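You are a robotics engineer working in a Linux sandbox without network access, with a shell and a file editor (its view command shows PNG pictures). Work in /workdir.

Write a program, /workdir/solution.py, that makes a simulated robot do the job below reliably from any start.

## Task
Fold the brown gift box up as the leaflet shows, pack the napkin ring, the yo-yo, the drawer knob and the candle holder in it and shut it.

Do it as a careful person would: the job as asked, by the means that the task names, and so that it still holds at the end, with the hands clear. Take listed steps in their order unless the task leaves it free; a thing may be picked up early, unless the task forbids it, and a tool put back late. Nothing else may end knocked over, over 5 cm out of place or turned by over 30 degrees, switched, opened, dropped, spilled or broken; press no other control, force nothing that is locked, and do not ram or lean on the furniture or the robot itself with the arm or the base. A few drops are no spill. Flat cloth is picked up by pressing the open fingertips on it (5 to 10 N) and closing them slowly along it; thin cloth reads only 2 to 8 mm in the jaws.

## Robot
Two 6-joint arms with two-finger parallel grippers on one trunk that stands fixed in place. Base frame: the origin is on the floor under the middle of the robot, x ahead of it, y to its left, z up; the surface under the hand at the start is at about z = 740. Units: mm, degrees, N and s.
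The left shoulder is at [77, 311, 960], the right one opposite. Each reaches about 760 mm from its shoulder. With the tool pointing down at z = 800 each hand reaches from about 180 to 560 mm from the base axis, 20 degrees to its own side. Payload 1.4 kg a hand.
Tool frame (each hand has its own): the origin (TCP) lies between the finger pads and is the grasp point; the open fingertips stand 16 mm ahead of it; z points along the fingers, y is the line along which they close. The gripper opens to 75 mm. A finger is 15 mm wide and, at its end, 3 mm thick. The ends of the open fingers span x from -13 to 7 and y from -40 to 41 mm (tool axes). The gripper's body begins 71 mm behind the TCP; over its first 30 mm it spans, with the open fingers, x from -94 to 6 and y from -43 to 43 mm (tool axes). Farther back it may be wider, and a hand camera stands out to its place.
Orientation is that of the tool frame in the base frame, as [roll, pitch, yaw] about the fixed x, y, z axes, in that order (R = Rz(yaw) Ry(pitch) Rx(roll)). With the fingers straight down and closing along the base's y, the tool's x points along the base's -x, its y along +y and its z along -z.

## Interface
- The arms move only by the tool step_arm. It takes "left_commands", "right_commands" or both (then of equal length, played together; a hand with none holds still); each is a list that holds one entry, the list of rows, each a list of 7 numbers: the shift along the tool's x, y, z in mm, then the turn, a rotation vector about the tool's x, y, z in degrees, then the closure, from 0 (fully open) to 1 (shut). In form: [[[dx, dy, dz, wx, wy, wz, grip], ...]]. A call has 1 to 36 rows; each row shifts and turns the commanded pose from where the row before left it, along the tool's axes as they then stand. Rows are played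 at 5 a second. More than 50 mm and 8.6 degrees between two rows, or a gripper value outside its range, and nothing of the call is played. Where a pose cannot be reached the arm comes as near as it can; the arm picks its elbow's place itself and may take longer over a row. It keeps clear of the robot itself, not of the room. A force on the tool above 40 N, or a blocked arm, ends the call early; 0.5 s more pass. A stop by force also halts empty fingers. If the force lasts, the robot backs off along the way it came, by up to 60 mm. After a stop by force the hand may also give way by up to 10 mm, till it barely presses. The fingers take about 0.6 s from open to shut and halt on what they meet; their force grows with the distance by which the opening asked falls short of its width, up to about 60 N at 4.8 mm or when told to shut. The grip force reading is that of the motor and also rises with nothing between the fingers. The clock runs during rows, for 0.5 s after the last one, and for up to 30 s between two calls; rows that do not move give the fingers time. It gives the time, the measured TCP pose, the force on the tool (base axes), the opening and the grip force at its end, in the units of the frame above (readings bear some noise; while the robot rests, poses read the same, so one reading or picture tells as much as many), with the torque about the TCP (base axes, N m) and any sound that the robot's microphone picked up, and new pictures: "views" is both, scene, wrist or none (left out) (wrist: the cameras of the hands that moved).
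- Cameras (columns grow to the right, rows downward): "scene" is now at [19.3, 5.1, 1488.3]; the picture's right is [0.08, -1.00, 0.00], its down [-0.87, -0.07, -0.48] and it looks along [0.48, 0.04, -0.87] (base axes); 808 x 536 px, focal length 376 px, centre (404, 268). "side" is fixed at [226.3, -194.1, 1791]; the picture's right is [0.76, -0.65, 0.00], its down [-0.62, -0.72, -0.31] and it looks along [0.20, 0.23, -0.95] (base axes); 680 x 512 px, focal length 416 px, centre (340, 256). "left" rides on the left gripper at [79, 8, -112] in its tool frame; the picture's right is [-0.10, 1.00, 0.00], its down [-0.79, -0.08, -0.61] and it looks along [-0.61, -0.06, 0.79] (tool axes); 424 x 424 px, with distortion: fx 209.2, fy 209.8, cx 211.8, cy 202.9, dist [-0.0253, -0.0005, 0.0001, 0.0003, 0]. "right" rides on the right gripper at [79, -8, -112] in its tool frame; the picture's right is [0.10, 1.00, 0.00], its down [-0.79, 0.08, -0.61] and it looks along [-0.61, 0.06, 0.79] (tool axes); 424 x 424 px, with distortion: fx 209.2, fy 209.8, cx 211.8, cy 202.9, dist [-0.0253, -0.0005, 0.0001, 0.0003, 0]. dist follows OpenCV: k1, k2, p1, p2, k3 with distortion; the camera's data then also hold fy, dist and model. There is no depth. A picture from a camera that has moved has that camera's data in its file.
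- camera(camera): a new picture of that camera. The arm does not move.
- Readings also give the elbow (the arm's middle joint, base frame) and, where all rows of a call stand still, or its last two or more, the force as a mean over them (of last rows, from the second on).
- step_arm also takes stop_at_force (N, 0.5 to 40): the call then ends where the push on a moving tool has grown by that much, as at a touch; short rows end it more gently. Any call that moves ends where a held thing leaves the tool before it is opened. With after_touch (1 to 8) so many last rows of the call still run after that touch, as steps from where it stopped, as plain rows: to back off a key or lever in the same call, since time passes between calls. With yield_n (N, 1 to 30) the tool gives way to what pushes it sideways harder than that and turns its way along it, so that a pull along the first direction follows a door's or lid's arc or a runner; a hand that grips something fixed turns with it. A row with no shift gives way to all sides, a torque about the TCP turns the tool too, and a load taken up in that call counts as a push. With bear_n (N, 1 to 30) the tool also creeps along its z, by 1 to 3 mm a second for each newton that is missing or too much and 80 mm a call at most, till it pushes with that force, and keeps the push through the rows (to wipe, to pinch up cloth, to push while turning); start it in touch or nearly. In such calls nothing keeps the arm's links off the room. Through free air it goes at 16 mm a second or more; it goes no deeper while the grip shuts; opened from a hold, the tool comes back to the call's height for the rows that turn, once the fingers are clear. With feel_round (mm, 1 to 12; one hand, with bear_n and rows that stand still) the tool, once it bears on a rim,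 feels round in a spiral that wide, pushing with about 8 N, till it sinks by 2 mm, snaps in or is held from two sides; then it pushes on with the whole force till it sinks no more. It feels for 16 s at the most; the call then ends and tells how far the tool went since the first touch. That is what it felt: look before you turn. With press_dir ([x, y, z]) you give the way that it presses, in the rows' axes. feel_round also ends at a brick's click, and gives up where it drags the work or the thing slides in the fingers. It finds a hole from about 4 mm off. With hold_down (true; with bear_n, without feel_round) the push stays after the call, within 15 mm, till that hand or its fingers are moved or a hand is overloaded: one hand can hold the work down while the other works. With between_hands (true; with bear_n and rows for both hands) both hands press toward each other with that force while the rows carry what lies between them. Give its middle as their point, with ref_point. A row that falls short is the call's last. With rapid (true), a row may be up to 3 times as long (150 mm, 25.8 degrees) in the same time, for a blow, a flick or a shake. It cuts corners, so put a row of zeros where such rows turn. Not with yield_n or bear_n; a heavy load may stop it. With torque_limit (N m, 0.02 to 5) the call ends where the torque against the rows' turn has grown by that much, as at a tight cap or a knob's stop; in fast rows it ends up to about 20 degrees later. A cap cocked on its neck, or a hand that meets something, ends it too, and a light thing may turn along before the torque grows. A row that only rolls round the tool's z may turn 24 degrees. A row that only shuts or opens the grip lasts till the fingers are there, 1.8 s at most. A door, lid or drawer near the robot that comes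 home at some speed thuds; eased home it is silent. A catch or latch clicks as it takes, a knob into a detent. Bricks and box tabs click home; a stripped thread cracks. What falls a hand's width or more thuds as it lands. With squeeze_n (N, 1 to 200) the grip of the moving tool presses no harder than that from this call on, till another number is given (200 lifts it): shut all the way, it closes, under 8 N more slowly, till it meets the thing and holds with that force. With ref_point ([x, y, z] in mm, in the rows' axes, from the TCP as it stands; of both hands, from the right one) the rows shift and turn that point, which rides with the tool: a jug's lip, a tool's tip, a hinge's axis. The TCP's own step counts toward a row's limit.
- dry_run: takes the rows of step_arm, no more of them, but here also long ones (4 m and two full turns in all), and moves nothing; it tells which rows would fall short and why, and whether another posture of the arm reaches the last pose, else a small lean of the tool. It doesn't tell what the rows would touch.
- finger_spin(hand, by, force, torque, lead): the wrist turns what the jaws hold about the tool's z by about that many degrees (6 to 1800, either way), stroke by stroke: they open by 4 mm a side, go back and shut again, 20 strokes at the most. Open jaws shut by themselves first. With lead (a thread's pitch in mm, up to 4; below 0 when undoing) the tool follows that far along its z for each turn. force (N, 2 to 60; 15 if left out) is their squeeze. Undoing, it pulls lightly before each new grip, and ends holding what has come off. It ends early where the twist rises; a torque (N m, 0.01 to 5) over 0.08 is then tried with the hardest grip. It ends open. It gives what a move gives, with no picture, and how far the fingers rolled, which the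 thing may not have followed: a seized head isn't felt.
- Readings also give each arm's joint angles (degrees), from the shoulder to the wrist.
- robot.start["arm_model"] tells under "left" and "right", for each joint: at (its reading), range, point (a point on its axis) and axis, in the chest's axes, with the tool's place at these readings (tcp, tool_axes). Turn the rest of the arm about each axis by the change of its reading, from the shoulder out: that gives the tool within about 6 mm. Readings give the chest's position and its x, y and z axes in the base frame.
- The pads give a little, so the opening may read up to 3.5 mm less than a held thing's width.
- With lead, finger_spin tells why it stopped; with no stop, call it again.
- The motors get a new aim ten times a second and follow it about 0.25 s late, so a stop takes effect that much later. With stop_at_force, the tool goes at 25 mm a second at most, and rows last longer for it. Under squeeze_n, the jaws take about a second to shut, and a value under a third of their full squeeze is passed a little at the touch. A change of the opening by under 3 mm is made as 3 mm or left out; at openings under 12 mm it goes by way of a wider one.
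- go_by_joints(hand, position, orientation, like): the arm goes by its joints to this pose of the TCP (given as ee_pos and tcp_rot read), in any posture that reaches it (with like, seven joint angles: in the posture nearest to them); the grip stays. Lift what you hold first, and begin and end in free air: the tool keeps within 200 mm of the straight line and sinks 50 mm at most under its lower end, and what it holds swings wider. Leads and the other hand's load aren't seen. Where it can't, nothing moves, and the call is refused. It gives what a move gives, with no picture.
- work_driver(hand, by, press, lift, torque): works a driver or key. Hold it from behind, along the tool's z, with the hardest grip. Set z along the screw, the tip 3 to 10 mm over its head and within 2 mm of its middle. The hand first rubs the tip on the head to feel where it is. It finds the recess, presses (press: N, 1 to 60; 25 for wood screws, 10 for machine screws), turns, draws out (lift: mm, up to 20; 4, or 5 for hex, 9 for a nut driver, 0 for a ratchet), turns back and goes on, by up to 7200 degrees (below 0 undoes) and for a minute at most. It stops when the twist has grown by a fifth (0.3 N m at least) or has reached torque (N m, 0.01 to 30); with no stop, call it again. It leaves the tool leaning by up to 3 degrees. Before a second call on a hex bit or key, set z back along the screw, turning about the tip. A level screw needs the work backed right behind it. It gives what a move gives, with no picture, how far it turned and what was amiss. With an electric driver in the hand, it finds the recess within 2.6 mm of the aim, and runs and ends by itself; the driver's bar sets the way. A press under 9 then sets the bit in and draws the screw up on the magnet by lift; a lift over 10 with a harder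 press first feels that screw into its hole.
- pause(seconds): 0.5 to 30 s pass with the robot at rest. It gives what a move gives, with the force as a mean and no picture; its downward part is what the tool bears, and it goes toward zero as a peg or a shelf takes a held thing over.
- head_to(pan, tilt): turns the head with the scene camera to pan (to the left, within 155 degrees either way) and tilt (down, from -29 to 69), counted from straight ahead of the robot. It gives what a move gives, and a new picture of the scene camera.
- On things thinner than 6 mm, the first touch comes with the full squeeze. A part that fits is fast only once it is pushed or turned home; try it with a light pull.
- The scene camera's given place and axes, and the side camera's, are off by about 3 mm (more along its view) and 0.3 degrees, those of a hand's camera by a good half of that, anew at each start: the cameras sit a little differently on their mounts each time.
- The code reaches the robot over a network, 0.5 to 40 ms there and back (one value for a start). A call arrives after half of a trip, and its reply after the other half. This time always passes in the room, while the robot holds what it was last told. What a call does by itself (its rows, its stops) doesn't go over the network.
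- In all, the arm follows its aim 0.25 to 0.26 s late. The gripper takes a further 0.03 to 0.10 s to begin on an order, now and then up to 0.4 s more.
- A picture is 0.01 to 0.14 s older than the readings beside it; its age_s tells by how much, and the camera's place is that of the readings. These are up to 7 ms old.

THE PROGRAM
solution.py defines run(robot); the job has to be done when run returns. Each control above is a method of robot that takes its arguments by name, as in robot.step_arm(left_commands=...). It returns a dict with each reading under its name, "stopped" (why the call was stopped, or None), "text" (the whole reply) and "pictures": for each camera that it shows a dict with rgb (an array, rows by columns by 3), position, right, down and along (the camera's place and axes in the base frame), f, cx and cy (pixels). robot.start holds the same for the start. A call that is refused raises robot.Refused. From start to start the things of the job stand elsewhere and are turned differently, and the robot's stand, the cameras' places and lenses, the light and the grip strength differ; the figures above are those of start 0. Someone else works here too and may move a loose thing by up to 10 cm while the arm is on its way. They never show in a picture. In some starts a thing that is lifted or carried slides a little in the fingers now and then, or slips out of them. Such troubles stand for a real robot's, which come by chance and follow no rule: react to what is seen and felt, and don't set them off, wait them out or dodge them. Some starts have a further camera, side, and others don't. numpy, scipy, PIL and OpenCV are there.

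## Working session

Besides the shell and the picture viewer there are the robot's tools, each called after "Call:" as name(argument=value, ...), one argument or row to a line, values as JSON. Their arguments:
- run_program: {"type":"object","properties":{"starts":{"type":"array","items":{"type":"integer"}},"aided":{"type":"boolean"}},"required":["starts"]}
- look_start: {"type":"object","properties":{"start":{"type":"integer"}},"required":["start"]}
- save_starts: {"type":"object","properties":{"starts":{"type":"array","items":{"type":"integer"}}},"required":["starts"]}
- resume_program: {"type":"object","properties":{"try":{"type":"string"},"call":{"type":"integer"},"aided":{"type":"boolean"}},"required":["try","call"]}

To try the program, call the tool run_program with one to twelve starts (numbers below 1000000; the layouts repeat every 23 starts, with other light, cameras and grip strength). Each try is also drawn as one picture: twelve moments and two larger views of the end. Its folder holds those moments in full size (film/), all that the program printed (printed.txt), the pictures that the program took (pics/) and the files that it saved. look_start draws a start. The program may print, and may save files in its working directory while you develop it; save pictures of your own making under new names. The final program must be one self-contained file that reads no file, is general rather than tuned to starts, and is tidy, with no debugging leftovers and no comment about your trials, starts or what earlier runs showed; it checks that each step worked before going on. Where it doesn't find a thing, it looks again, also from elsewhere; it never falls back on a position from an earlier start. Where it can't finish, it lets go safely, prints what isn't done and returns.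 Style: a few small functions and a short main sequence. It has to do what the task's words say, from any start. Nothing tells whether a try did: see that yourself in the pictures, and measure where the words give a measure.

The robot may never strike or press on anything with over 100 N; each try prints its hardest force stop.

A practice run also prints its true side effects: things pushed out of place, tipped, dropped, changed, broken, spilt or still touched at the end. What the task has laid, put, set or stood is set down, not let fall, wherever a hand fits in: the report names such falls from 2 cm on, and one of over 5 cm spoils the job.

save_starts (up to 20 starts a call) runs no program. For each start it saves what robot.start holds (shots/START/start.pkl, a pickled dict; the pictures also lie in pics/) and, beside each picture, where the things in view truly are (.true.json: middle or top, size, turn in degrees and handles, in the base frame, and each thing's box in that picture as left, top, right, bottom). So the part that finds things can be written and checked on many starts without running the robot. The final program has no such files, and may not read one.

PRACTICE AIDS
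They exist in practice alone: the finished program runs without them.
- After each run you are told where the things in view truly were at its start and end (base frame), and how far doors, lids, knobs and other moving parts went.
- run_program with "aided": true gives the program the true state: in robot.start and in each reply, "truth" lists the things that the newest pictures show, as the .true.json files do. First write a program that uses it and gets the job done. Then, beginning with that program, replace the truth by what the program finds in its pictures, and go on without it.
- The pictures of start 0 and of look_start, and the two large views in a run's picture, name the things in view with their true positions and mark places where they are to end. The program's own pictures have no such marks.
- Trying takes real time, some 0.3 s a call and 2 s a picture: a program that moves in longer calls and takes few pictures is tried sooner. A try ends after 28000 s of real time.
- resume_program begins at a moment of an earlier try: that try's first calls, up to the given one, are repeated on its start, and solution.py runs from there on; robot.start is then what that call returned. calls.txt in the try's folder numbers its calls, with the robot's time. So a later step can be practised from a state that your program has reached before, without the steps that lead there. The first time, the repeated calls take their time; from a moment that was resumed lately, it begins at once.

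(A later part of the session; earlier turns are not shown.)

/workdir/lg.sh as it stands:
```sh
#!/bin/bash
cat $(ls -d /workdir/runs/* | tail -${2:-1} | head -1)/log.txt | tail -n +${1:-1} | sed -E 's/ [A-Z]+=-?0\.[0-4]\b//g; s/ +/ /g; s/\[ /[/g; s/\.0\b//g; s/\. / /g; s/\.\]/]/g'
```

Call:
run_program(
  starts=[2,4,7,11,19],
  aided=true,
)

```text
start 2: the program ran to its end; ended at 91 s after 60 calls; force stops 0; side effects: none; picture: runs/077_start2/film.png
truly, at the start (base frame, mm): brown gift box middle [397.0, -61.0, 741.0], turned -101.0 degrees; napkin ring middle [423.0, 174.0, 754.0], turned -96.0 degrees; brown gift box inside top [399.0, -61.0, 743.0], turned -101.0 degrees; yo-yo middle [515.0, 100.0, 754.0], turned -94.0 degrees; drawer knob middle [543.0, -315.0, 753.0], turned -135.0 degrees; candle holder middle [448.0, -270.0, 753.0], turned 28.0 degrees; brown gift box left front ear middle [334.0, 67.0, 741.0], turned to -0.0 degrees (shut 90.0, open 0.0)
truly, at the end (base frame, mm): brown gift box middle [397.0, -61.0, 741.0], turned -101.0 degrees; napkin ring middle [423.0, 174.0, 754.0], turned -96.0 degrees; brown gift box inside top [399.0, -61.0, 743.0], turned -101.0 degrees; yo-yo middle [515.0, 100.0, 754.0], turned -94.0 degrees; drawer knob middle [543.0, -315.0, 753.0], turned -135.0 degrees; candle holder middle [448.0, -270.0, 753.0], turned 28.0 degrees; brown gift box right side middle [376.0, -173.0, 741.0], turned to 0.0 degrees (shut 90.0, open 0.0); brown gift box right front ear middle [290.0, -156.0, 741.0], turned to -0.0 degrees (shut 90.0, open 0.0); brown gift box right back ear middle [458.0, -189.0, 741.0], turned to 0.0 degrees (shut 90.0, open 0.0); brown gift box right lid wing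 middle [540.0, -194.0, 741.0], turned to 0.0 degrees (shut 90.0, open 0.0); brown gift box left front ear middle [334.0, 67.0, 741.0], turned to -0.0 degrees (shut 90.0, open 0.0); brown gift box front wall middle [314.0, -45.0, 741.0], turned to -0.0 degrees (shut 90.0, open 0.0); brown gift box wall top middle [289.0, -40.0, 741.0], turned to -0.0 degrees (shut 90.0, open 0.0); brown gift box back wall middle [480.0, -77.0, 741.0], turned to -0.0 degrees (shut 90.0, open 0.0); brown gift box left side middle [419.0, 51.0, 741.0], turned to 0.0 degrees (shut 90.0, open 0.0); brown gift box inner wall middle [264.0, -35.0, 741.0], turned to 0.0 degrees (shut 90.0, open 0.0)
truly, parts that move: brown gift box left front ear turns from 90 (shut) to 0 (open) degrees: -0 at the start, -0 to -0 on the way, -0 at the end; brown gift box left side turns from 90 (shut) to 0 (open) degrees: 0 at the start, 0 to 0 on the way, 0 at the end; brown gift box right side turns from 90 (shut) to 0 (open) degrees: 0 at the start, 0 to 0 on the way, 0 at the end; brown gift box right front ear turns from 90 (shut) to 0 (open) degrees: -0 at the start, -0 to -0 on the way, -0 at the end; brown gift box right back ear turns from 90 (shut) to 0 (open) degrees: 0 at the start, 0 to 0 on the way, 0 at the end; brown gift box right lid wing turns from 90 (shut) to 0 (open) degrees: 0 at the start, 0 to 0 on the way, 0 at the end; brown gift box front wall turns from 90 (shut) to 0 (open) degrees: -0 at the start, -0 to -0 on the way, -0 at the end; brown gift box wall top turns from 90 (shut) to 0 (open) degrees: -0 at the start, -0 to -0 on the way, -0 at the end

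start 4: the program ran to its end; ended at 92 s after 60 calls; force stops 0; side effects: none; picture: runs/077_start4/film.png
truly, at the start (base frame, mm): brown gift box middle [392.0, -94.0, 741.0], turned -83.0 degrees; napkin ring middle [282.0, 159.0, 754.0], turned 81.0 degrees; brown gift box inside top [394.0, -94.0, 743.0], turned -83.0 degrees; yo-yo middle [441.0, 161.0, 754.0], turned 50.0 degrees; drawer knob middle [285.0, -317.0, 753.0], turned 143.0 degrees; candle holder middle [534.0, -308.0, 753.0], turned -82.0 degrees; brown gift box right front ear middle [320.0, -218.0, 741.0], turned to -0.0 degrees (shut 90.0, open 0.0); brown gift box right side middle [407.0, -207.0, 741.0], turned to 0.0 degrees (shut 90.0, open 0.0); brown gift box right back ear middle [489.0, -196.0, 741.0], turned to 0.0 degrees (shut 90.0, open 0.0); brown gift box front wall middle [308.0, -104.0, 741.0], turned to -0.0 degrees (shut 90.0, open 0.0); brown gift box wall top middle [283.0, -108.0, 741.0], turned to -0.0 degrees (shut 90.0, open 0.0); brown gift box inner wall middle [258.0, -111.0, 741.0], turned to 0.0 degrees (shut 90.0, open 0.0); brown gift box left front ear middle [292.0, 8.0, 741.0], turned to -0.0 degrees (shut 90.0, open 0.0); brown gift box back wall middle [476.0, -83.0, 741.0], turned to -0.0 degrees (shut 90.0, open 0.0); brown gift box left side middle [378.0, 19.0, 741.0], turned to 0.0 degrees (shut 90.0, open 0.0); brown gift box right lid wing middle [570.0, -176.0, 741.0], turned to 0.0 degrees (shut 90.0, open 0.0)
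truly, at the end (base frame, mm): brown gift box middle [392.0, -94.0, 741.0], turned -83.0 degrees; napkin ring middle [282.0, 159.0, 754.0], turned 81.0 degrees; brown gift box inside top [394.0, -94.0, 743.0], turned -83.0 degrees; yo-yo middle [441.0, 161.0, 754.0], turned 50.0 degrees; drawer knob middle [285.0, -317.0, 753.0], turned 143.0 degrees; candle holder middle [534.0, -308.0, 753.0], turned -82.0 degrees; brown gift box right front ear middle [320.0, -218.0, 741.0], turned to -0.0 degrees (shut 90.0, open 0.0); brown gift box right side middle [407.0, -207.0, 741.0], turned to 0.0 degrees (shut 90.0, open 0.0); brown gift box right back ear middle [489.0, -196.0, 741.0], turned to 0.0 degrees (shut 90.0, open 0.0); brown gift box wall top middle [283.0, -108.0, 741.0], turned to -0.0 degrees (shut 90.0, open 0.0); brown gift box inner wall middle [258.0, -111.0, 741.0], turned to 0.0 degrees (shut 90.0, open 0.0); brown gift box front wall middle [308.0, -104.0, 741.0], turned to -0.0 degrees (shut 90.0, open 0.0); box leaflet middle [679.0, 343.0, 873.0], turned -76.0 degrees; brown gift box right lid wing middle [570.0, -176.0, 741.0], turned to 0.0 degrees (shut 90.0, open 0.0); brown gift box back wall middle [476.0, -83.0, 741.0], turned to -0.0 degrees (shut 90.0, open 0.0)
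truly, parts that move: brown gift box right front ear turns from 90 (shut) to 0 (open) degrees: -0 at the start, -0 to -0 on the way, -0 at the end; brown gift box right side turns from 90 (shut) to 0 (open) degrees: 0 at the start, 0 to 0 on the way, 0 at the end; brown gift box right back ear turns from 90 (shut) to 0 (open) degrees: 0 at the start, 0 to 0 on the way, 0 at the end; brown gift box front wall turns from 90 (shut) to 0 (open) degrees: -0 at the start, -0 to -0 on the way, -0 at the end; brown gift box wall top turns from 90 (shut) to 0 (open) degrees: -0 at the start, -0 to -0 on the way, -0 at the end; brown gift box inner wall turns from 90 (shut) to 0 (open) degrees: 0 at the start, 0 to 0 on the way, 0 at the end; brown gift box left front ear turns from 90 (shut) to 0 (open) degrees: -0 at the start, -0 to -0 on the way, -0 at the end; brown gift box back wall turns from 90 (shut) to 0 (open) degrees: -0 at the start, -0 to -0 on the way, -0 at the end

start 7: the program ran to its end; ended at 93 s after 60 calls; force stops 0; side effects: none; picture: runs/077_start7/film.png
truly, at the start (base frame, mm): brown gift box middle [462.0, -139.0, 741.0], turned -79.0 degrees; napkin ring middle [344.0, 166.0, 754.0], turned 171.0 degrees; brown gift box inside top [463.0, -139.0, 743.0], turned -79.0 degrees; yo-yo middle [488.0, 110.0, 754.0], turned -29.0 degrees; drawer knob middle [591.0, -323.0, 753.0], turned 5.0 degrees; candle holder middle [499.0, -349.0, 753.0], turned -103.0 degrees; brown gift box inner wall middle [329.0, -166.0, 741.0], turned to 0.0 degrees (shut 90.0, open 0.0); brown gift box right front ear middle [399.0, -268.0, 741.0], turned to -0.0 degrees (shut 90.0, open 0.0); brown gift box left front ear middle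 [354.0, -45.0, 741.0], turned to -0.0 degrees (shut 90.0, open 0.0); brown gift box wall top middle [354.0, -161.0, 741.0], turned to -0.0 degrees (shut 90.0, open 0.0); brown gift box front wall middle [379.0, -156.0, 741.0], turned to -0.0 degrees (shut 90.0, open 0.0); brown gift box left side middle [439.0, -28.0, 741.0], turned to 0.0 degrees (shut 90.0, open 0.0); brown gift box right side middle [484.0, -251.0, 741.0], turned to 0.0 degrees (shut 90.0, open 0.0); brown gift box left back ear middle [521.0, -11.0, 741.0], turned to 0.0 degrees (shut 90.0, open 0.0); brown gift box right back ear middle [566.0, -235.0, 741.0], turned to 0.0 degrees (shut 90.0, open 0.0); brown gift box back wall middle [544.0, -123.0, 741.0], turned to -0.0 degrees (shut 90.0, open 0.0)
truly, at the end (base frame, mm): brown gift box middle [462.0, -139.0, 741.0], turned -79.0 degrees; napkin ring middle [344.0, 166.0, 754.0], turned 171.0 degrees; brown gift box inside top [463.0, -139.0, 743.0], turned -79.0 degrees; yo-yo middle [488.0, 110.0, 754.0], turned -29.0 degrees; drawer knob middle [591.0, -323.0, 753.0], turned 5.0 degrees; candle holder middle [499.0, -349.0, 753.0], turned -103.0 degrees; brown gift box right front ear middle [399.0, -268.0, 741.0], turned to -0.0 degrees (shut 90.0, open 0.0); brown gift box right side middle [484.0, -251.0, 741.0], turned to 0.0 degrees (shut 90.0, open 0.0); brown gift box inner wall middle [329.0, -166.0, 741.0], turned to 0.0 degrees (shut 90.0, open 0.0); brown gift box wall top middle [354.0, -161.0, 741.0], turned to -0.0 degrees (shut 90.0, open 0.0); brown gift box front wall middle [379.0, -156.0, 741.0], turned to -0.0 degrees (shut 90.0, open 0.0); brown gift box right back ear middle [566.0, -235.0, 741.0], turned to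 0.0 degrees (shut 90.0, open 0.0); brown gift box back wall middle [544.0, -123.0, 741.0], turned to -0.0 degrees (shut 90.0, open 0.0); brown gift box left front ear middle [354.0, -45.0, 741.0], turned to -0.0 degrees (shut 90.0, open 0.0); brown gift box right lid wing middle [645.0, -209.0, 741.0], turned to 0.0 degrees (shut 90.0, open 0.0)
truly, parts that move: brown gift box inner wall turns from 90 (shut) to 0 (open) degrees: 0 at the start, 0 to 0 on the way, 0 at the end; brown gift box right front ear turns from 90 (shut) to 0 (open) degrees: -0 at the start, -0 to -0 on the way, -0 at the end; brown gift box left front ear turns from 90 (shut) to 0 (open) degrees: -0 at the start, -0 to -0 on the way, -0 at the end; brown gift box wall top turns from 90 (shut) to 0 (open) degrees: -0 at the start, -0 to -0 on the way, -0 at the end; brown gift box front wall turns from 90 (shut) to 0 (open) degrees: -0 at the start, -0 to -0 on the way, -0 at the end; brown gift box left side turns from 90 (shut) to 0 (open) degrees: 0 at the start, 0 to 0 on the way, 0 at the end; brown gift box right side turns from 90 (shut) to 0 (open) degrees: 0 at the start, 0 to 0 on the way, 0 at the end; brown gift box left back ear turns from 90 (shut) to 0 (open) degrees: 0 at the start, 0 to 0 on the way, 0 at the end

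start 11: the program ran to its end; ended at 93 s after 60 calls; force stops 0; side effects: none; picture: runs/077_start11/film.png
truly, at the start (base frame, mm): brown gift box middle [311.0, -63.0, 741.0], turned -62.0 degrees; napkin ring middle [501.0, 224.0, 754.0], turned 48.0 degrees; brown gift box inside top [312.0, -62.0, 743.0], turned -62.0 degrees; yo-yo middle [214.0, 181.0, 754.0], turned 46.0 degrees; drawer knob middle [299.0, -266.0, 753.0], turned 71.0 degrees; candle holder middle [237.0, -376.0, 753.0], turned 147.0 degrees; brown gift box left back ear middle [330.0, 77.0, 741.0], turned to 0.0 degrees (shut 90.0, open 0.0); brown gift box right side middle [365.0, -164.0, 741.0], turned to 0.0 degrees (shut 90.0, open 0.0); brown gift box right front ear middle [288.0, -204.0, 741.0], turned to -0.0 degrees (shut 90.0, open 0.0); brown gift box left side middle [257.0, 38.0, 741.0], turned to 0.0 degrees (shut 90.0, open 0.0); brown gift box left lid wing middle [408.0, 107.0, 741.0], turned to 0.0 degrees (shut 90.0, open 0.0); brown gift box right back ear middle [438.0, -124.0, 741.0], turned to 0.0 degrees (shut 90.0, open 0.0); brown gift box back wall middle [385.0, -23.0, 741.0], turned to -0.0 degrees (shut 90.0, open 0.0); brown gift box front wall middle [236.0, -103.0, 741.0], turned to -0.0 degrees (shut 90.0, open 0.0); brown gift box lid middle [455.0, 14.0, 741.0], turned to -0.0 degrees (shut 90.0, open 0.0); brown gift box wall top middle [214.0, -115.0, 741.0], turned to -0.0 degrees (shut 90.0, open 0.0)
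truly, at the end (base frame, mm): brown gift box middle [311.0, -63.0, 741.0], turned -62.0 degrees; napkin ring middle [501.0, 224.0, 754.0], turned 48.0 degrees; brown gift box inside top [312.0, -62.0, 743.0], turned -62.0 degrees; yo-yo middle [214.0, 181.0, 754.0], turned 46.0 degrees; drawer knob middle [299.0, -266.0, 753.0], turned 71.0 degrees; candle holder middle [237.0, -376.0, 753.0], turned 147.0 degrees; brown gift box right front ear middle [288.0, -204.0, 741.0], turned to -0.0 degrees (shut 90.0, open 0.0); brown gift box right side middle [365.0, -164.0, 741.0], turned to 0.0 degrees (shut 90.0, open 0.0); brown gift box inner wall middle [191.0, -127.0, 741.0], turned to 0.0 degrees (shut 90.0, open 0.0); brown gift box wall top middle [214.0, -115.0, 741.0], turned to -0.0 degrees (shut 90.0, open 0.0); brown gift box right back ear middle [438.0, -124.0, 741.0], turned to 0.0 degrees (shut 90.0, open 0.0); brown gift box front wall middle [236.0, -103.0, 741.0], turned to -0.0 degrees (shut 90.0, open 0.0); brown gift box left lid wing middle [408.0, 107.0, 741.0], turned to 0.0 degrees (shut 90.0, open 0.0); box leaflet middle [675.0, 330.0, 873.0], turned -82.0 degrees; brown gift box left back ear middle [330.0, 77.0, 741.0], turned to 0.0 degrees (shut 90.0, open 0.0); brown gift box left side middle [257.0, 38.0, 741.0], turned to 0.0 degrees (shut 90.0, open 0.0)
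truly, parts that move: brown gift box left back ear turns from 90 (shut) to 0 (open) degrees: 0 at the start, 0 to 0 on the way, 0 at the end; brown gift box right side turns from 90 (shut) to 0 (open) degrees: 0 at the start, 0 to 0 on the way, 0 at the end; brown gift box right front ear turns from 90 (shut) to 0 (open) degrees: -0 at the start, -0 to -0 on the way, -0 at the end; brown gift box left side turns from 90 (shut) to 0 (open) degrees: 0 at the start, 0 to 0 on the way, 0 at the end; brown gift box left lid wing turns from 90 (shut) to 0 (open) degrees: 0 at the start, 0 to 0 on the way, 0 at the end; brown gift box right back ear turns from 90 (shut) to 0 (open) degrees: 0 at the start, 0 to 0 on the way, 0 at the end; brown gift box back wall turns from 90 (shut) to 0 (open) degrees: -0 at the start, -0 to -0 on the way, -0 at the end; brown gift box front wall turns from 90 (shut) to 0 (open) degrees: -0 at the start, -0 to -0 on the way, -0 at the end

start 19: the program ran to its end; ended at 92 s after 60 calls; force stops 0; side effects: none; picture: runs/077_start19/film.png
truly, at the start (base frame, mm): brown gift box middle [347.0, -32.0, 741.0], turned -79.0 degrees; napkin ring middle [329.0, 215.0, 754.0], turned -133.0 degrees; brown gift box inside top [349.0, -31.0, 743.0], turned -79.0 degrees; yo-yo middle [467.0, 254.0, 754.0], turned -50.0 degrees; drawer knob middle [250.0, -196.0, 753.0], turned -14.0 degrees; candle holder middle [285.0, -392.0, 753.0], turned -139.0 degrees; brown gift box left side middle [325.0, 80.0, 741.0], turned to 0.0 degrees (shut 90.0, open 0.0); brown gift box left back ear middle [408.0, 96.0, 741.0], turned to 0.0 degrees (shut 90.0, open 0.0); brown gift box left front ear middle [240.0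, 64.0, 741.0], turned to -0.0 degrees (shut 90.0, open 0.0); brown gift box right front ear middle [284.0, -160.0, 741.0], turned to -0.0 degrees (shut 90.0, open 0.0); brown gift box front wall middle [264.0, -48.0, 741.0], turned to -0.0 degrees (shut 90.0, open 0.0); brown gift box back wall middle [430.0, -16.0, 741.0], turned to -0.0 degrees (shut 90.0, open 0.0); brown gift box left lid wing middle [490.0, 102.0, 741.0], turned to 0.0 degrees (shut 90.0, open 0.0); brown gift box right side middle [369.0, -144.0, 741.0], turned to 0.0 degrees (shut 90.0, open 0.0); brown gift box wall top middle [239.0, -53.0, 741.0], turned to -0.0 degrees (shut 90.0, open 0.0); brown gift box inner wall middle [214.0, -58.0, 741.0], turned to 0.0 degrees (shut 90.0, open 0.0)
truly, at the end (base frame, mm): brown gift box middle [347.0, -32.0, 741.0], turned -79.0 degrees; napkin ring middle [329.0, 215.0, 754.0], turned -133.0 degrees; brown gift box inside top [349.0, -31.0, 743.0], turned -79.0 degrees; yo-yo middle [467.0, 254.0, 754.0], turned -50.0 degrees; drawer knob middle [250.0, -196.0, 753.0], turned -14.0 degrees; candle holder middle [285.0, -392.0, 753.0], turned -139.0 degrees; brown gift box right front ear middle [284.0, -160.0, 741.0], turned to -0.0 degrees (shut 90.0, open 0.0); brown gift box right side middle [369.0, -144.0, 741.0], turned to 0.0 degrees (shut 90.0, open 0.0); box leaflet middle [653.0, 342.0, 873.0], turned -80.0 degrees; brown gift box right back ear middle [451.0, -128.0, 741.0], turned to 0.0 degrees (shut 90.0, open 0.0); brown gift box left back ear middle [408.0, 96.0, 741.0], turned to 0.0 degrees (shut 90.0, open 0.0); brown gift box left side middle [325.0, 80.0, 741.0], turned to 0.0 degrees (shut 90.0, open 0.0); brown gift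 box left front ear middle [240.0, 64.0, 741.0], turned to -0.0 degrees (shut 90.0, open 0.0); brown gift box left lid wing middle [490.0, 102.0, 741.0], turned to 0.0 degrees (shut 90.0, open 0.0); brown gift box wall top middle [239.0, -53.0, 741.0], turned to -0.0 degrees (shut 90.0, open 0.0); brown gift box inner wall middle [214.0, -58.0, 741.0], turned to 0.0 degrees (shut 90.0, open 0.0)
truly, parts that move: brown gift box left side turns from 90 (shut) to 0 (open) degrees: 0 at the start, 0 to 0 on the way, 0 at the end; brown gift box left back ear turns from 90 (shut) to 0 (open) degrees: 0 at the start, 0 to 0 on the way, 0 at the end; brown gift box left front ear turns from 90 (shut) to 0 (open) degrees: -0 at the start, -0 to -0 on the way, -0 at the end; brown gift box right front ear turns from 90 (shut) to 0 (open) degrees: -0 at the start, -0 to -0 on the way, -0 at the end; brown gift box front wall turns from 90 (shut) to 0 (open) degrees: -0 at the start, -0 to -0 on the way, -0 at the end; brown gift box back wall turns from 90 (shut) to 0 (open) degrees: -0 at the start, -0 to -0 on the way, -0 at the end; brown gift box left lid wing turns from 90 (shut) to 0 (open) degrees: 0 at the start, 0 to 0 on the way, 0 at the end; brown gift box right side turns from 90 (shut) to 0 (open) degrees: 0 at the start, 0 to 0 on the way, 0 at the end
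```

```bash
cd /workdir && ./lg.sh; ls runs/077*/cal.pkl
```

```text
 #0 [453 -142 281] bias (-9 -3.4 0.4) [CH DK Y NR]
left 38.61335951571189
left -8.54602670975218
left 27.20727896294973
right 23.60081349873134
right 48.04656057593295
right 50.82497076282442
runs/077_start11/cal.pkl
runs/077_start19/cal.pkl
runs/077_start2/cal.pkl
runs/077_start4/cal.pkl
runs/077_start7/cal.pkl
```

```bash
cd /workdir && ls && cat mk.sh && wc -l src/*.py && cat src/a_core.py
```

```text
__pycache__
ck.sh
dev
lg.sh
mk.sh
pics
runs
shots
solution.py
src
src_aided
start0
stats.py
v
vr.sh
#!/bin/bash
cd /workdir; cat src/[a-c]_*.py src/z_dev.py src/y_job.py "$@" dev/guard.py > solution.py; python3 -m py_compile solution.py
  358 src/a_core.py
  320 src/b_eye.py
  432 src/c_task.py
   42 src/y_job.py
  105 src/z_dev.py
 1257 total
"""Fold a mailer box from its flat blank, pack four things in it and shut it.

Millimetres, degrees and newtons throughout. The box's own frame has its origin under the
middle of the floor, y toward the lid and z up.
"""
from collections import namedtuple
from contextlib import suppress
from functools import lru_cache, partial

import cv2
import numpy as np
from scipy.ndimage import median_filter
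from scipy.optimize import least_squares, linear_sum_assignment
from scipy.spatial.transform import Rotation


class Failed(Exception):
    """A step did not work and could not be put right."""


# ---------------------------------------------------------------- geometry

TABLE = 740.0
X, Y, Z = np.eye(3)
SIDE = {"left": 1, "right": -1}
OTHER = {"left": "right", "right": "left"}


def cs(angle):
    return np.array([np.cos(np.radians(angle)), np.sin(np.radians(angle))])


def azimuth(v):
    return np.degrees(np.arctan2(v[1], v[0]))


def wrap(angle):
    return (angle + 180) % 360 - 180


def rot(axis, angle):
    (x, y, z), (c, s) = axis, cs(angle)
    return c * np.eye(3) + s * np.array([[0, -z, y], [z, 0, -x], [-y, x, 0]]) + (1 - c) * np.outer(axis, axis)


def rotvec(R):
    return Rotation.from_matrix(R).as_rotvec(degrees=True)


def matrix(v):
    return Rotation.from_rotvec(v, degrees=True).as_matrix()


def tool(heading, toward=0, tilt=0):
    """The tool pointing down with its camera toward one azimuth, then leant toward another."""
    return rot(np.r_[cs(toward + 90), 0], tilt) @ rot(Z, heading) @ np.diag([1.0, -1, -1])


TIP = np.array([0, 0, 16.0])

# The point `tip` of the tool is at `at`, the jaws are `gap` apart and the tool exerts `push`.
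Way = namedtuple("Way", "at R gap push tip", defaults=(0, np.zeros(3), TIP))


def backed(way, distance):
    return way._replace(at=way.at - distance * way.R[:, 2])


class Frame:
    """A frame on the table; a mirrored one turns the right hand's moves into the left hand's."""

    def __init__(self, x, y, yaw, mirror=1):
        self.origin, self.yaw, self.mirror = np.array([x, y, TABLE]), yaw, mirror
        self.R = rot(Z, yaw) * (1, mirror, 1)

    def at(self, x, y, z=0):
        return self.origin + self.R @ (x, y, z)

    def local(self, point):
        return (point - self.origin) @ self.R

    def sub(self, x, y, yaw=0, mirror=1):
        return Frame(*self.at(x, y)[:2], self.yaw + self.mirror * yaw, self.mirror * mirror)

    def side(self, hand):
        """This frame, with its x toward the given hand."""
        return self if hand == "right" else self.sub(0, 0, 180, -1)

    def way(self, at, R, gap=0, push=(0, 0, 0), tip=TIP):
        flip = (1, self.mirror, 1)
        return Way(self.at(*at), self.R @ R * flip, gap, self.R @ push, np.multiply(tip, flip))


# ---------------------------------------------------------------- the arms

JOINT_RANGE = np.array([[-148, -88, 14, -88, 2, -118], [173, 118, 175, 88, 178, 118]])
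STIFFNESS = np.array([80, 80, 80, 17, 15, 15.0])  # N m / rad
FRICTION = np.array([0.3, 1.2, 0.95, 0.55, 0.7, 0.58])  # how far a joint trails its aim
BACKLASH = np.array([0.25, 0.1, 0, 0.25, 0.2, 0.35])
FLEX = 0.12  # share of a joint's yielding that its reading does not show
HULL = np.array([(88, 0, -120, 30), (-84, 48, -61, 32), (-84, -48, -61, 32), (-19, 28, -47, 55), (-19, -28, -47, 55),
                 (-45, 0, -160, 50), (0, 0, 0, 42)])  # balls round the gripper
BODY = (147, 850)  # the robot's base lies behind this x and below this z


def forward(hand, q):
    s = SIDE[hand]
    R = rot(Z, -s * q[0])
    p = np.array([60, 300 * s, 960]) + R @ (20, 0, 0)
    for bend, link in ((q[1], (0, 0, 264)), (q[2] - 90, (245, 0, 60)), (q[3], (74, 0, 0))):
        R = R @ rot(Y, bend)
        p = p + R @ link
    R = R @ rot(Z, s * (q[4] - 90)) @ rot(X, -s * q[5])
    return p + R @ (166.3, 0, -44), R @ rot(Y, 90)


def inverse(hand, p, R):
    s = SIDE[hand]
    wrist = p - R @ (44, 0, 166.3) - (60, 300 * s, 960)
    L = rot(Z, -azimuth(wrist)) @ R
    swing, pitch = np.degrees(np.arcsin(L[1, 2])), azimuth((L[0, 2], -L[2, 2]))
    M = (rot(Y, pitch) @ rot(Z, swing)).T @ L
    reach = np.array([np.hypot(*wrist[:2]) - 20, wrist[2]]) - 74 * cs(-pitch)
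    a, b, c = 264, np.hypot(245, 60), np.hypot(*reach)
    shoulder, elbow = np.degrees(np.arccos(np.clip(
        [(a * a + c * c - b * b) / (2 * a * c), (a * a + b * b - c * c) / (2 * a * b)], -1, 1)))
    q2, q3 = 90 - azimuth(reach) - shoulder, 180 + azimuth((245, 60)) - elbow
    return np.array([-s * azimuth(wrist), q2, q3, pitch + 90 - q2 - q3, 90 + s * swing,
                     -s * azimuth((-M[2, 0], M[1, 0]))])


def sag(q):
    """How far the joints bend under the arm's weight beyond what they read."""
    upper, fore, wrist = cs(q[1])[1], cs(q[1] + q[2] - 103.8)[0], cs(q[1] + q[2] + q[3] - 90)[0]
    return np.array([0, 0.5 * upper + 0.35 * fore + 0.1 * wrist, 0.3 * fore + 0.09 * wrist, 0.7 * wrist, 0, 0])


def yielding(hand, q, way):
    """How far each joint's aim must lead for the tool to exert way.push."""
    if not way.push.any():
        return np.zeros(6)
    points = np.array([p + R @ way.tip for p, R in (forward(hand, q + d) for d in np.eye(7, 6) * 0.01)])
    return np.degrees((points[:6] - points[6]) @ way.push / 1000 / np.radians(0.01) / STIFFNESS)


class Arm:
    """Turns true poses of one tool into rows that allow for the joints' offsets, friction and softness."""

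    def __init__(self, hand, reading):
        self.hand, self.offset, self.shift, self.views = hand, np.zeros(6), np.zeros(3), []
        self.sense = np.zeros(6)
        self.read(reading)
        self.restart(self.width)

    def read(self, reading):
        R = Rotation.from_euler("xyz", reading[self.hand + "_tcp_rot"], degrees=True).as_matrix()
        self.q = inverse(self.hand, np.array(reading[self.hand + "_ee_pos"]), R)
        self.width = reading[self.hand + "_gripper_width"]

    def restart(self, gap):
        """Go on from where the arm is read, which is now its aim."""
        self.aim, self.lead = self.q, np.zeros(6)
        self.settle()
        self.way = Way(self.point(), self.pose()[1], gap)

    def bent(self):
        """The true joint angles, but for their offsets."""
        return self.q + sag(self.q) - BACKLASH * self.sense - FLEX * self.lead

    def pose(self):
        p, R = forward(self.hand, self.bent() + self.offset)
        return p + self.shift, R

    def point(self, tip=TIP):
        p, R = self.pose()
        return p + R @ tip

    def error(self):
        return self.point(self.way.tip) - self.way.at

    def joints(self, way):
        q = inverse(self.hand, way.at - way.R @ way.tip - self.shift, way.R) - self.offset
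        return q - sag(q)

    def room(self, ways):
        """The least room, in degrees or halves of a millimetre, that the ways leave to the arm's limits."""
        least = 90
        for way in ways:
            q = self.joints(way)
            for q in (q, q + yielding(self.hand, q, way)):
                p, R = forward(self.hand, q)
                body = (np.hypot(*np.maximum((p + HULL[:, :3] @ R.T)[:, ::2] - BODY, 0).T) - HULL[:, 3]).min()
                least = min(least, *(q - JOINT_RANGE[0] - (0, 0, 8, 0, 0, 0)), *(JOINT_RANGE[1] - q), body / 2)
        return least

    def choose(self, plan, options):
        """The first option whose ways plan(option) are well within reach, else the one that comes nearest."""
        return max(options, key=lambda option: min(self.room(plan(option)), 10))

    def settle(self):
        """Let the next move begin from where the freely hanging arm has come to rest."""
        self.goal = self.q - BACKLASH * self.sense

    def rows(self, way):
        q = self.joints(way)
        self.sense = np.clip(self.sense + (q - self.goal) / 0.15, -1, 1)
        self.goal, self.way, self.lead = q, way, yielding(self.hand, q, way)
        p0, R0 = forward(self.hand, self.aim)
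        q = q + (1 + FLEX) * self.lead + (FRICTION + BACKLASH) * self.sense
        self.aim = np.clip(q, JOINT_RANGE[0] + 1, JOINT_RANGE[1] - 1)
        p1, R1 = forward(self.hand, self.aim)
        shift, turn = p1 - p0, rotvec(R0.T @ R1)
        n = int(max(np.linalg.norm(shift) / 49, np.linalg.norm(turn) / 8.4)) + 1
        grip = float(np.clip(1 - way.gap / 75, 0, 1))
        return [[*map(float, shift @ R0 @ matrix(turn * k / n) / n), *map(float, turn / n), grip] for k in range(n)]

    def steps(self, ways, speed):
        """The ways cut into steps of one row each."""
        last, out = self.way, []
        for way in ways:
            start, turn = last.at + last.R @ (way.tip - last.tip), rotvec(last.R.T @ way.R)
            n = int(max(np.linalg.norm(way.at - start) / speed, np.linalg.norm(turn) / min(speed / 2.5, 7),
                        np.linalg.norm(way.push - last.push) / 3)) + 1
            out += [Way(start + (way.at - start) * u, last.R @ matrix(turn * u), way.gap,
                        last.push + (way.push - last.push) * u, way.tip) for u in np.arange(1, n + 1) / n]
            last = way
        return out


class Hands:
    """Moves the two arms along ways."""

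    def __init__(self, robot):
        self.robot, self.arm = robot, {hand: Arm(hand, robot.start) for hand in SIDE}
        self.heard, self.lost = "", set()

    def read(self, reply):
        self.heard += reply["text"]
        for arm in self.arm.values():
            arm.read(reply)

    def play(self, ways, speed=35, wait=2, **limits):
        """Take one hand or both along their ways, at so many millimetres a row."""
        rows = {hand: [row for step in self.arm[hand].steps(ways[hand], speed) for row in self.arm[hand].rows(step)]
                for hand in ways}
        count = max(map(len, rows.values())) + wait
        for each in rows.values():
            each += [[0] * 6 + each[-1][6:]] * (count - len(each))
        for k in range(0, count, 36):
            reply = self.robot.step_arm(**{hand + "_commands": [rows[hand][k:k + 36]] for hand in rows}, **limits)
            self.read(reply)
            if reply["stopped"] or "out of reach" in reply["text"]:
                for hand in SIDE if reply["stopped"] else rows:
                    self.arm[hand].restart(self.arm[hand].way.gap)
                    self.lost.add(hand)
                raise Failed("an arm was stopped")

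    def move(self, hand, ways, speed=35, wait=2, **limits):
        self.play({hand: ways}, speed, wait, **limits)

    def hover(self, hand, way, speed=35):
        """Go to a way in free air, exactly."""
        arm = self.arm[hand]
        self.move(hand, [way], speed)
        if np.linalg.norm(arm.error()) > 2:
            arm.settle()
            self.move(hand, [way])

    def touch(self, hand, way, force):
        """Come down on a surface and press on it; this tells the tool's true height."""
        arm, pressing = self.arm[hand], way._replace(push=-force * Z)
        self.move(hand, [way._replace(at=way.at - 2 * Z), pressing._replace(at=way.at - 2 * Z)], 8)
        error = way.at[2] - arm.point(way.tip)[2]
        if abs(error) > 12:
            raise Failed(f"the {hand} hand did not come down where it should")
        arm.shift[2] += error
        arm.way, arm.goal = pressing, arm.joints(way)

    def crank(self, hand, path, start, end, force, most):
        """Follow path(angle, force) round a hinge, pushing as much harder as it takes to keep up."""
        arm, angle = self.arm[hand], start
        for _ in range(25):
            way = arm.way
            lag = -arm.error() @ way.push / max(np.linalg.norm(way.push), 0.1)
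            waiting = lag > 2.5 and force < most
            if angle == end and not waiting:
                break
            force = np.clip(force + 0.2 * lag, 1, most)
            angles = [angle] if waiting else np.minimum(angle + np.array([5, 10, 15]), end)
            self.move(hand, [path(a, force) for a in angles], 5, wait=1)
            angle = angles[-1]
        return force

    def steer(self, ways, most=8):
        """Follow the ways against a load, adding to their push whatever it takes to stay on them."""
        extra = {hand: np.zeros(3) for hand in ways}
        for step in zip(*ways.values()):
            for _ in range(4):
                self.play({hand: [way._replace(push=way.push + extra[hand])] for hand, way in zip(ways, step)}, 5, 1)
                for hand in ways:
                    extra[hand] -= 0.18 * self.arm[hand].error()
                    extra[hand] *= most / max(np.linalg.norm(extra[hand]), most)
                if all(np.linalg.norm(self.arm[hand].error()) < 3 for hand in ways):
                    break

    def bear(self, hand, way, force):
        """Set a fingertip down on a narrow place and press on it."""
        self.travel(hand, way._replace(at=way.at + 20 * Z), 100)
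        self.steer({hand: [way._replace(at=way.at + 6 * Z), way._replace(push=-6 * Z)]})
        self.move(hand, [way._replace(push=-force * Z)])

    def rise(self, hand, height=75):
        """Stop pushing and go straight up to a height above the table."""
        arm = self.arm[hand]
        free = arm.way._replace(push=np.zeros(3))
        if free.at[2] < TABLE + height - 1 or arm.way.push.any():
            self.move(hand, [free, free._replace(at=np.r_[free.at[:2], max(TABLE + height, free.at[2])])], 15)

    def travel(self, hand, way, height=75):
        """Go up, over to above the way, and down to it."""
        self.rise(hand, height)
        if way.at[2] < TABLE + height:
            self.move(hand, [way._replace(at=np.r_[way.at[:2], TABLE + height])], wait=0)
        self.hover(hand, way, 20)

    def let_go(self, hand, gap=30):
        """Stop pushing, open the jaws and draw them back along the fingers."""
        way = self.arm[hand].way._replace(push=np.zeros(3))
        self.move(hand, [way])
        self.move(hand, [way._replace(gap=gap)] * 4 + [backed(way._replace(gap=gap), 50)], 15, squeeze_n=200)

    def withdraw(self, hand, height=75):
        """Leave the work to the other hand and the cameras."""
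        arm = self.arm[hand]
        away = Way(np.array([310, 420 * SIDE[hand], TABLE + 180]), tool(180), arm.way.gap)
        if np.linalg.norm(arm.way.at - away.at) > 1:
            self.rise(hand, height)
            self.move(hand, [away])
        if hand in self.lost:
            p, R = forward(hand, arm.aim)
            self.read(self.robot.go_by_joints(hand=hand, position=p.tolist(),
                                              orientation=Rotation.from_matrix(R).as_euler("xyz", degrees=True).tolist()))
            self.lost.remove(hand)

    def clear(self):
        """Take both hands away, the one that holds the card last."""
        for hand in sorted(SIDE, key=lambda hand: self.arm[hand].way.push.any()):
            self.withdraw(hand)

    def recover(self):
        """After a mishap: let go of whatever is held, back off and take the hands away."""
        for _ in range(3):
            with suppress(Failed):
                for hand, arm in self.arm.items():
                    if arm.point()[2] < TABLE + 100:
                        self.let_go(hand, np.clip(arm.width + 12, 15, 75))
                return self.clear()
        raise Failed("the hands cannot get clear")
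```

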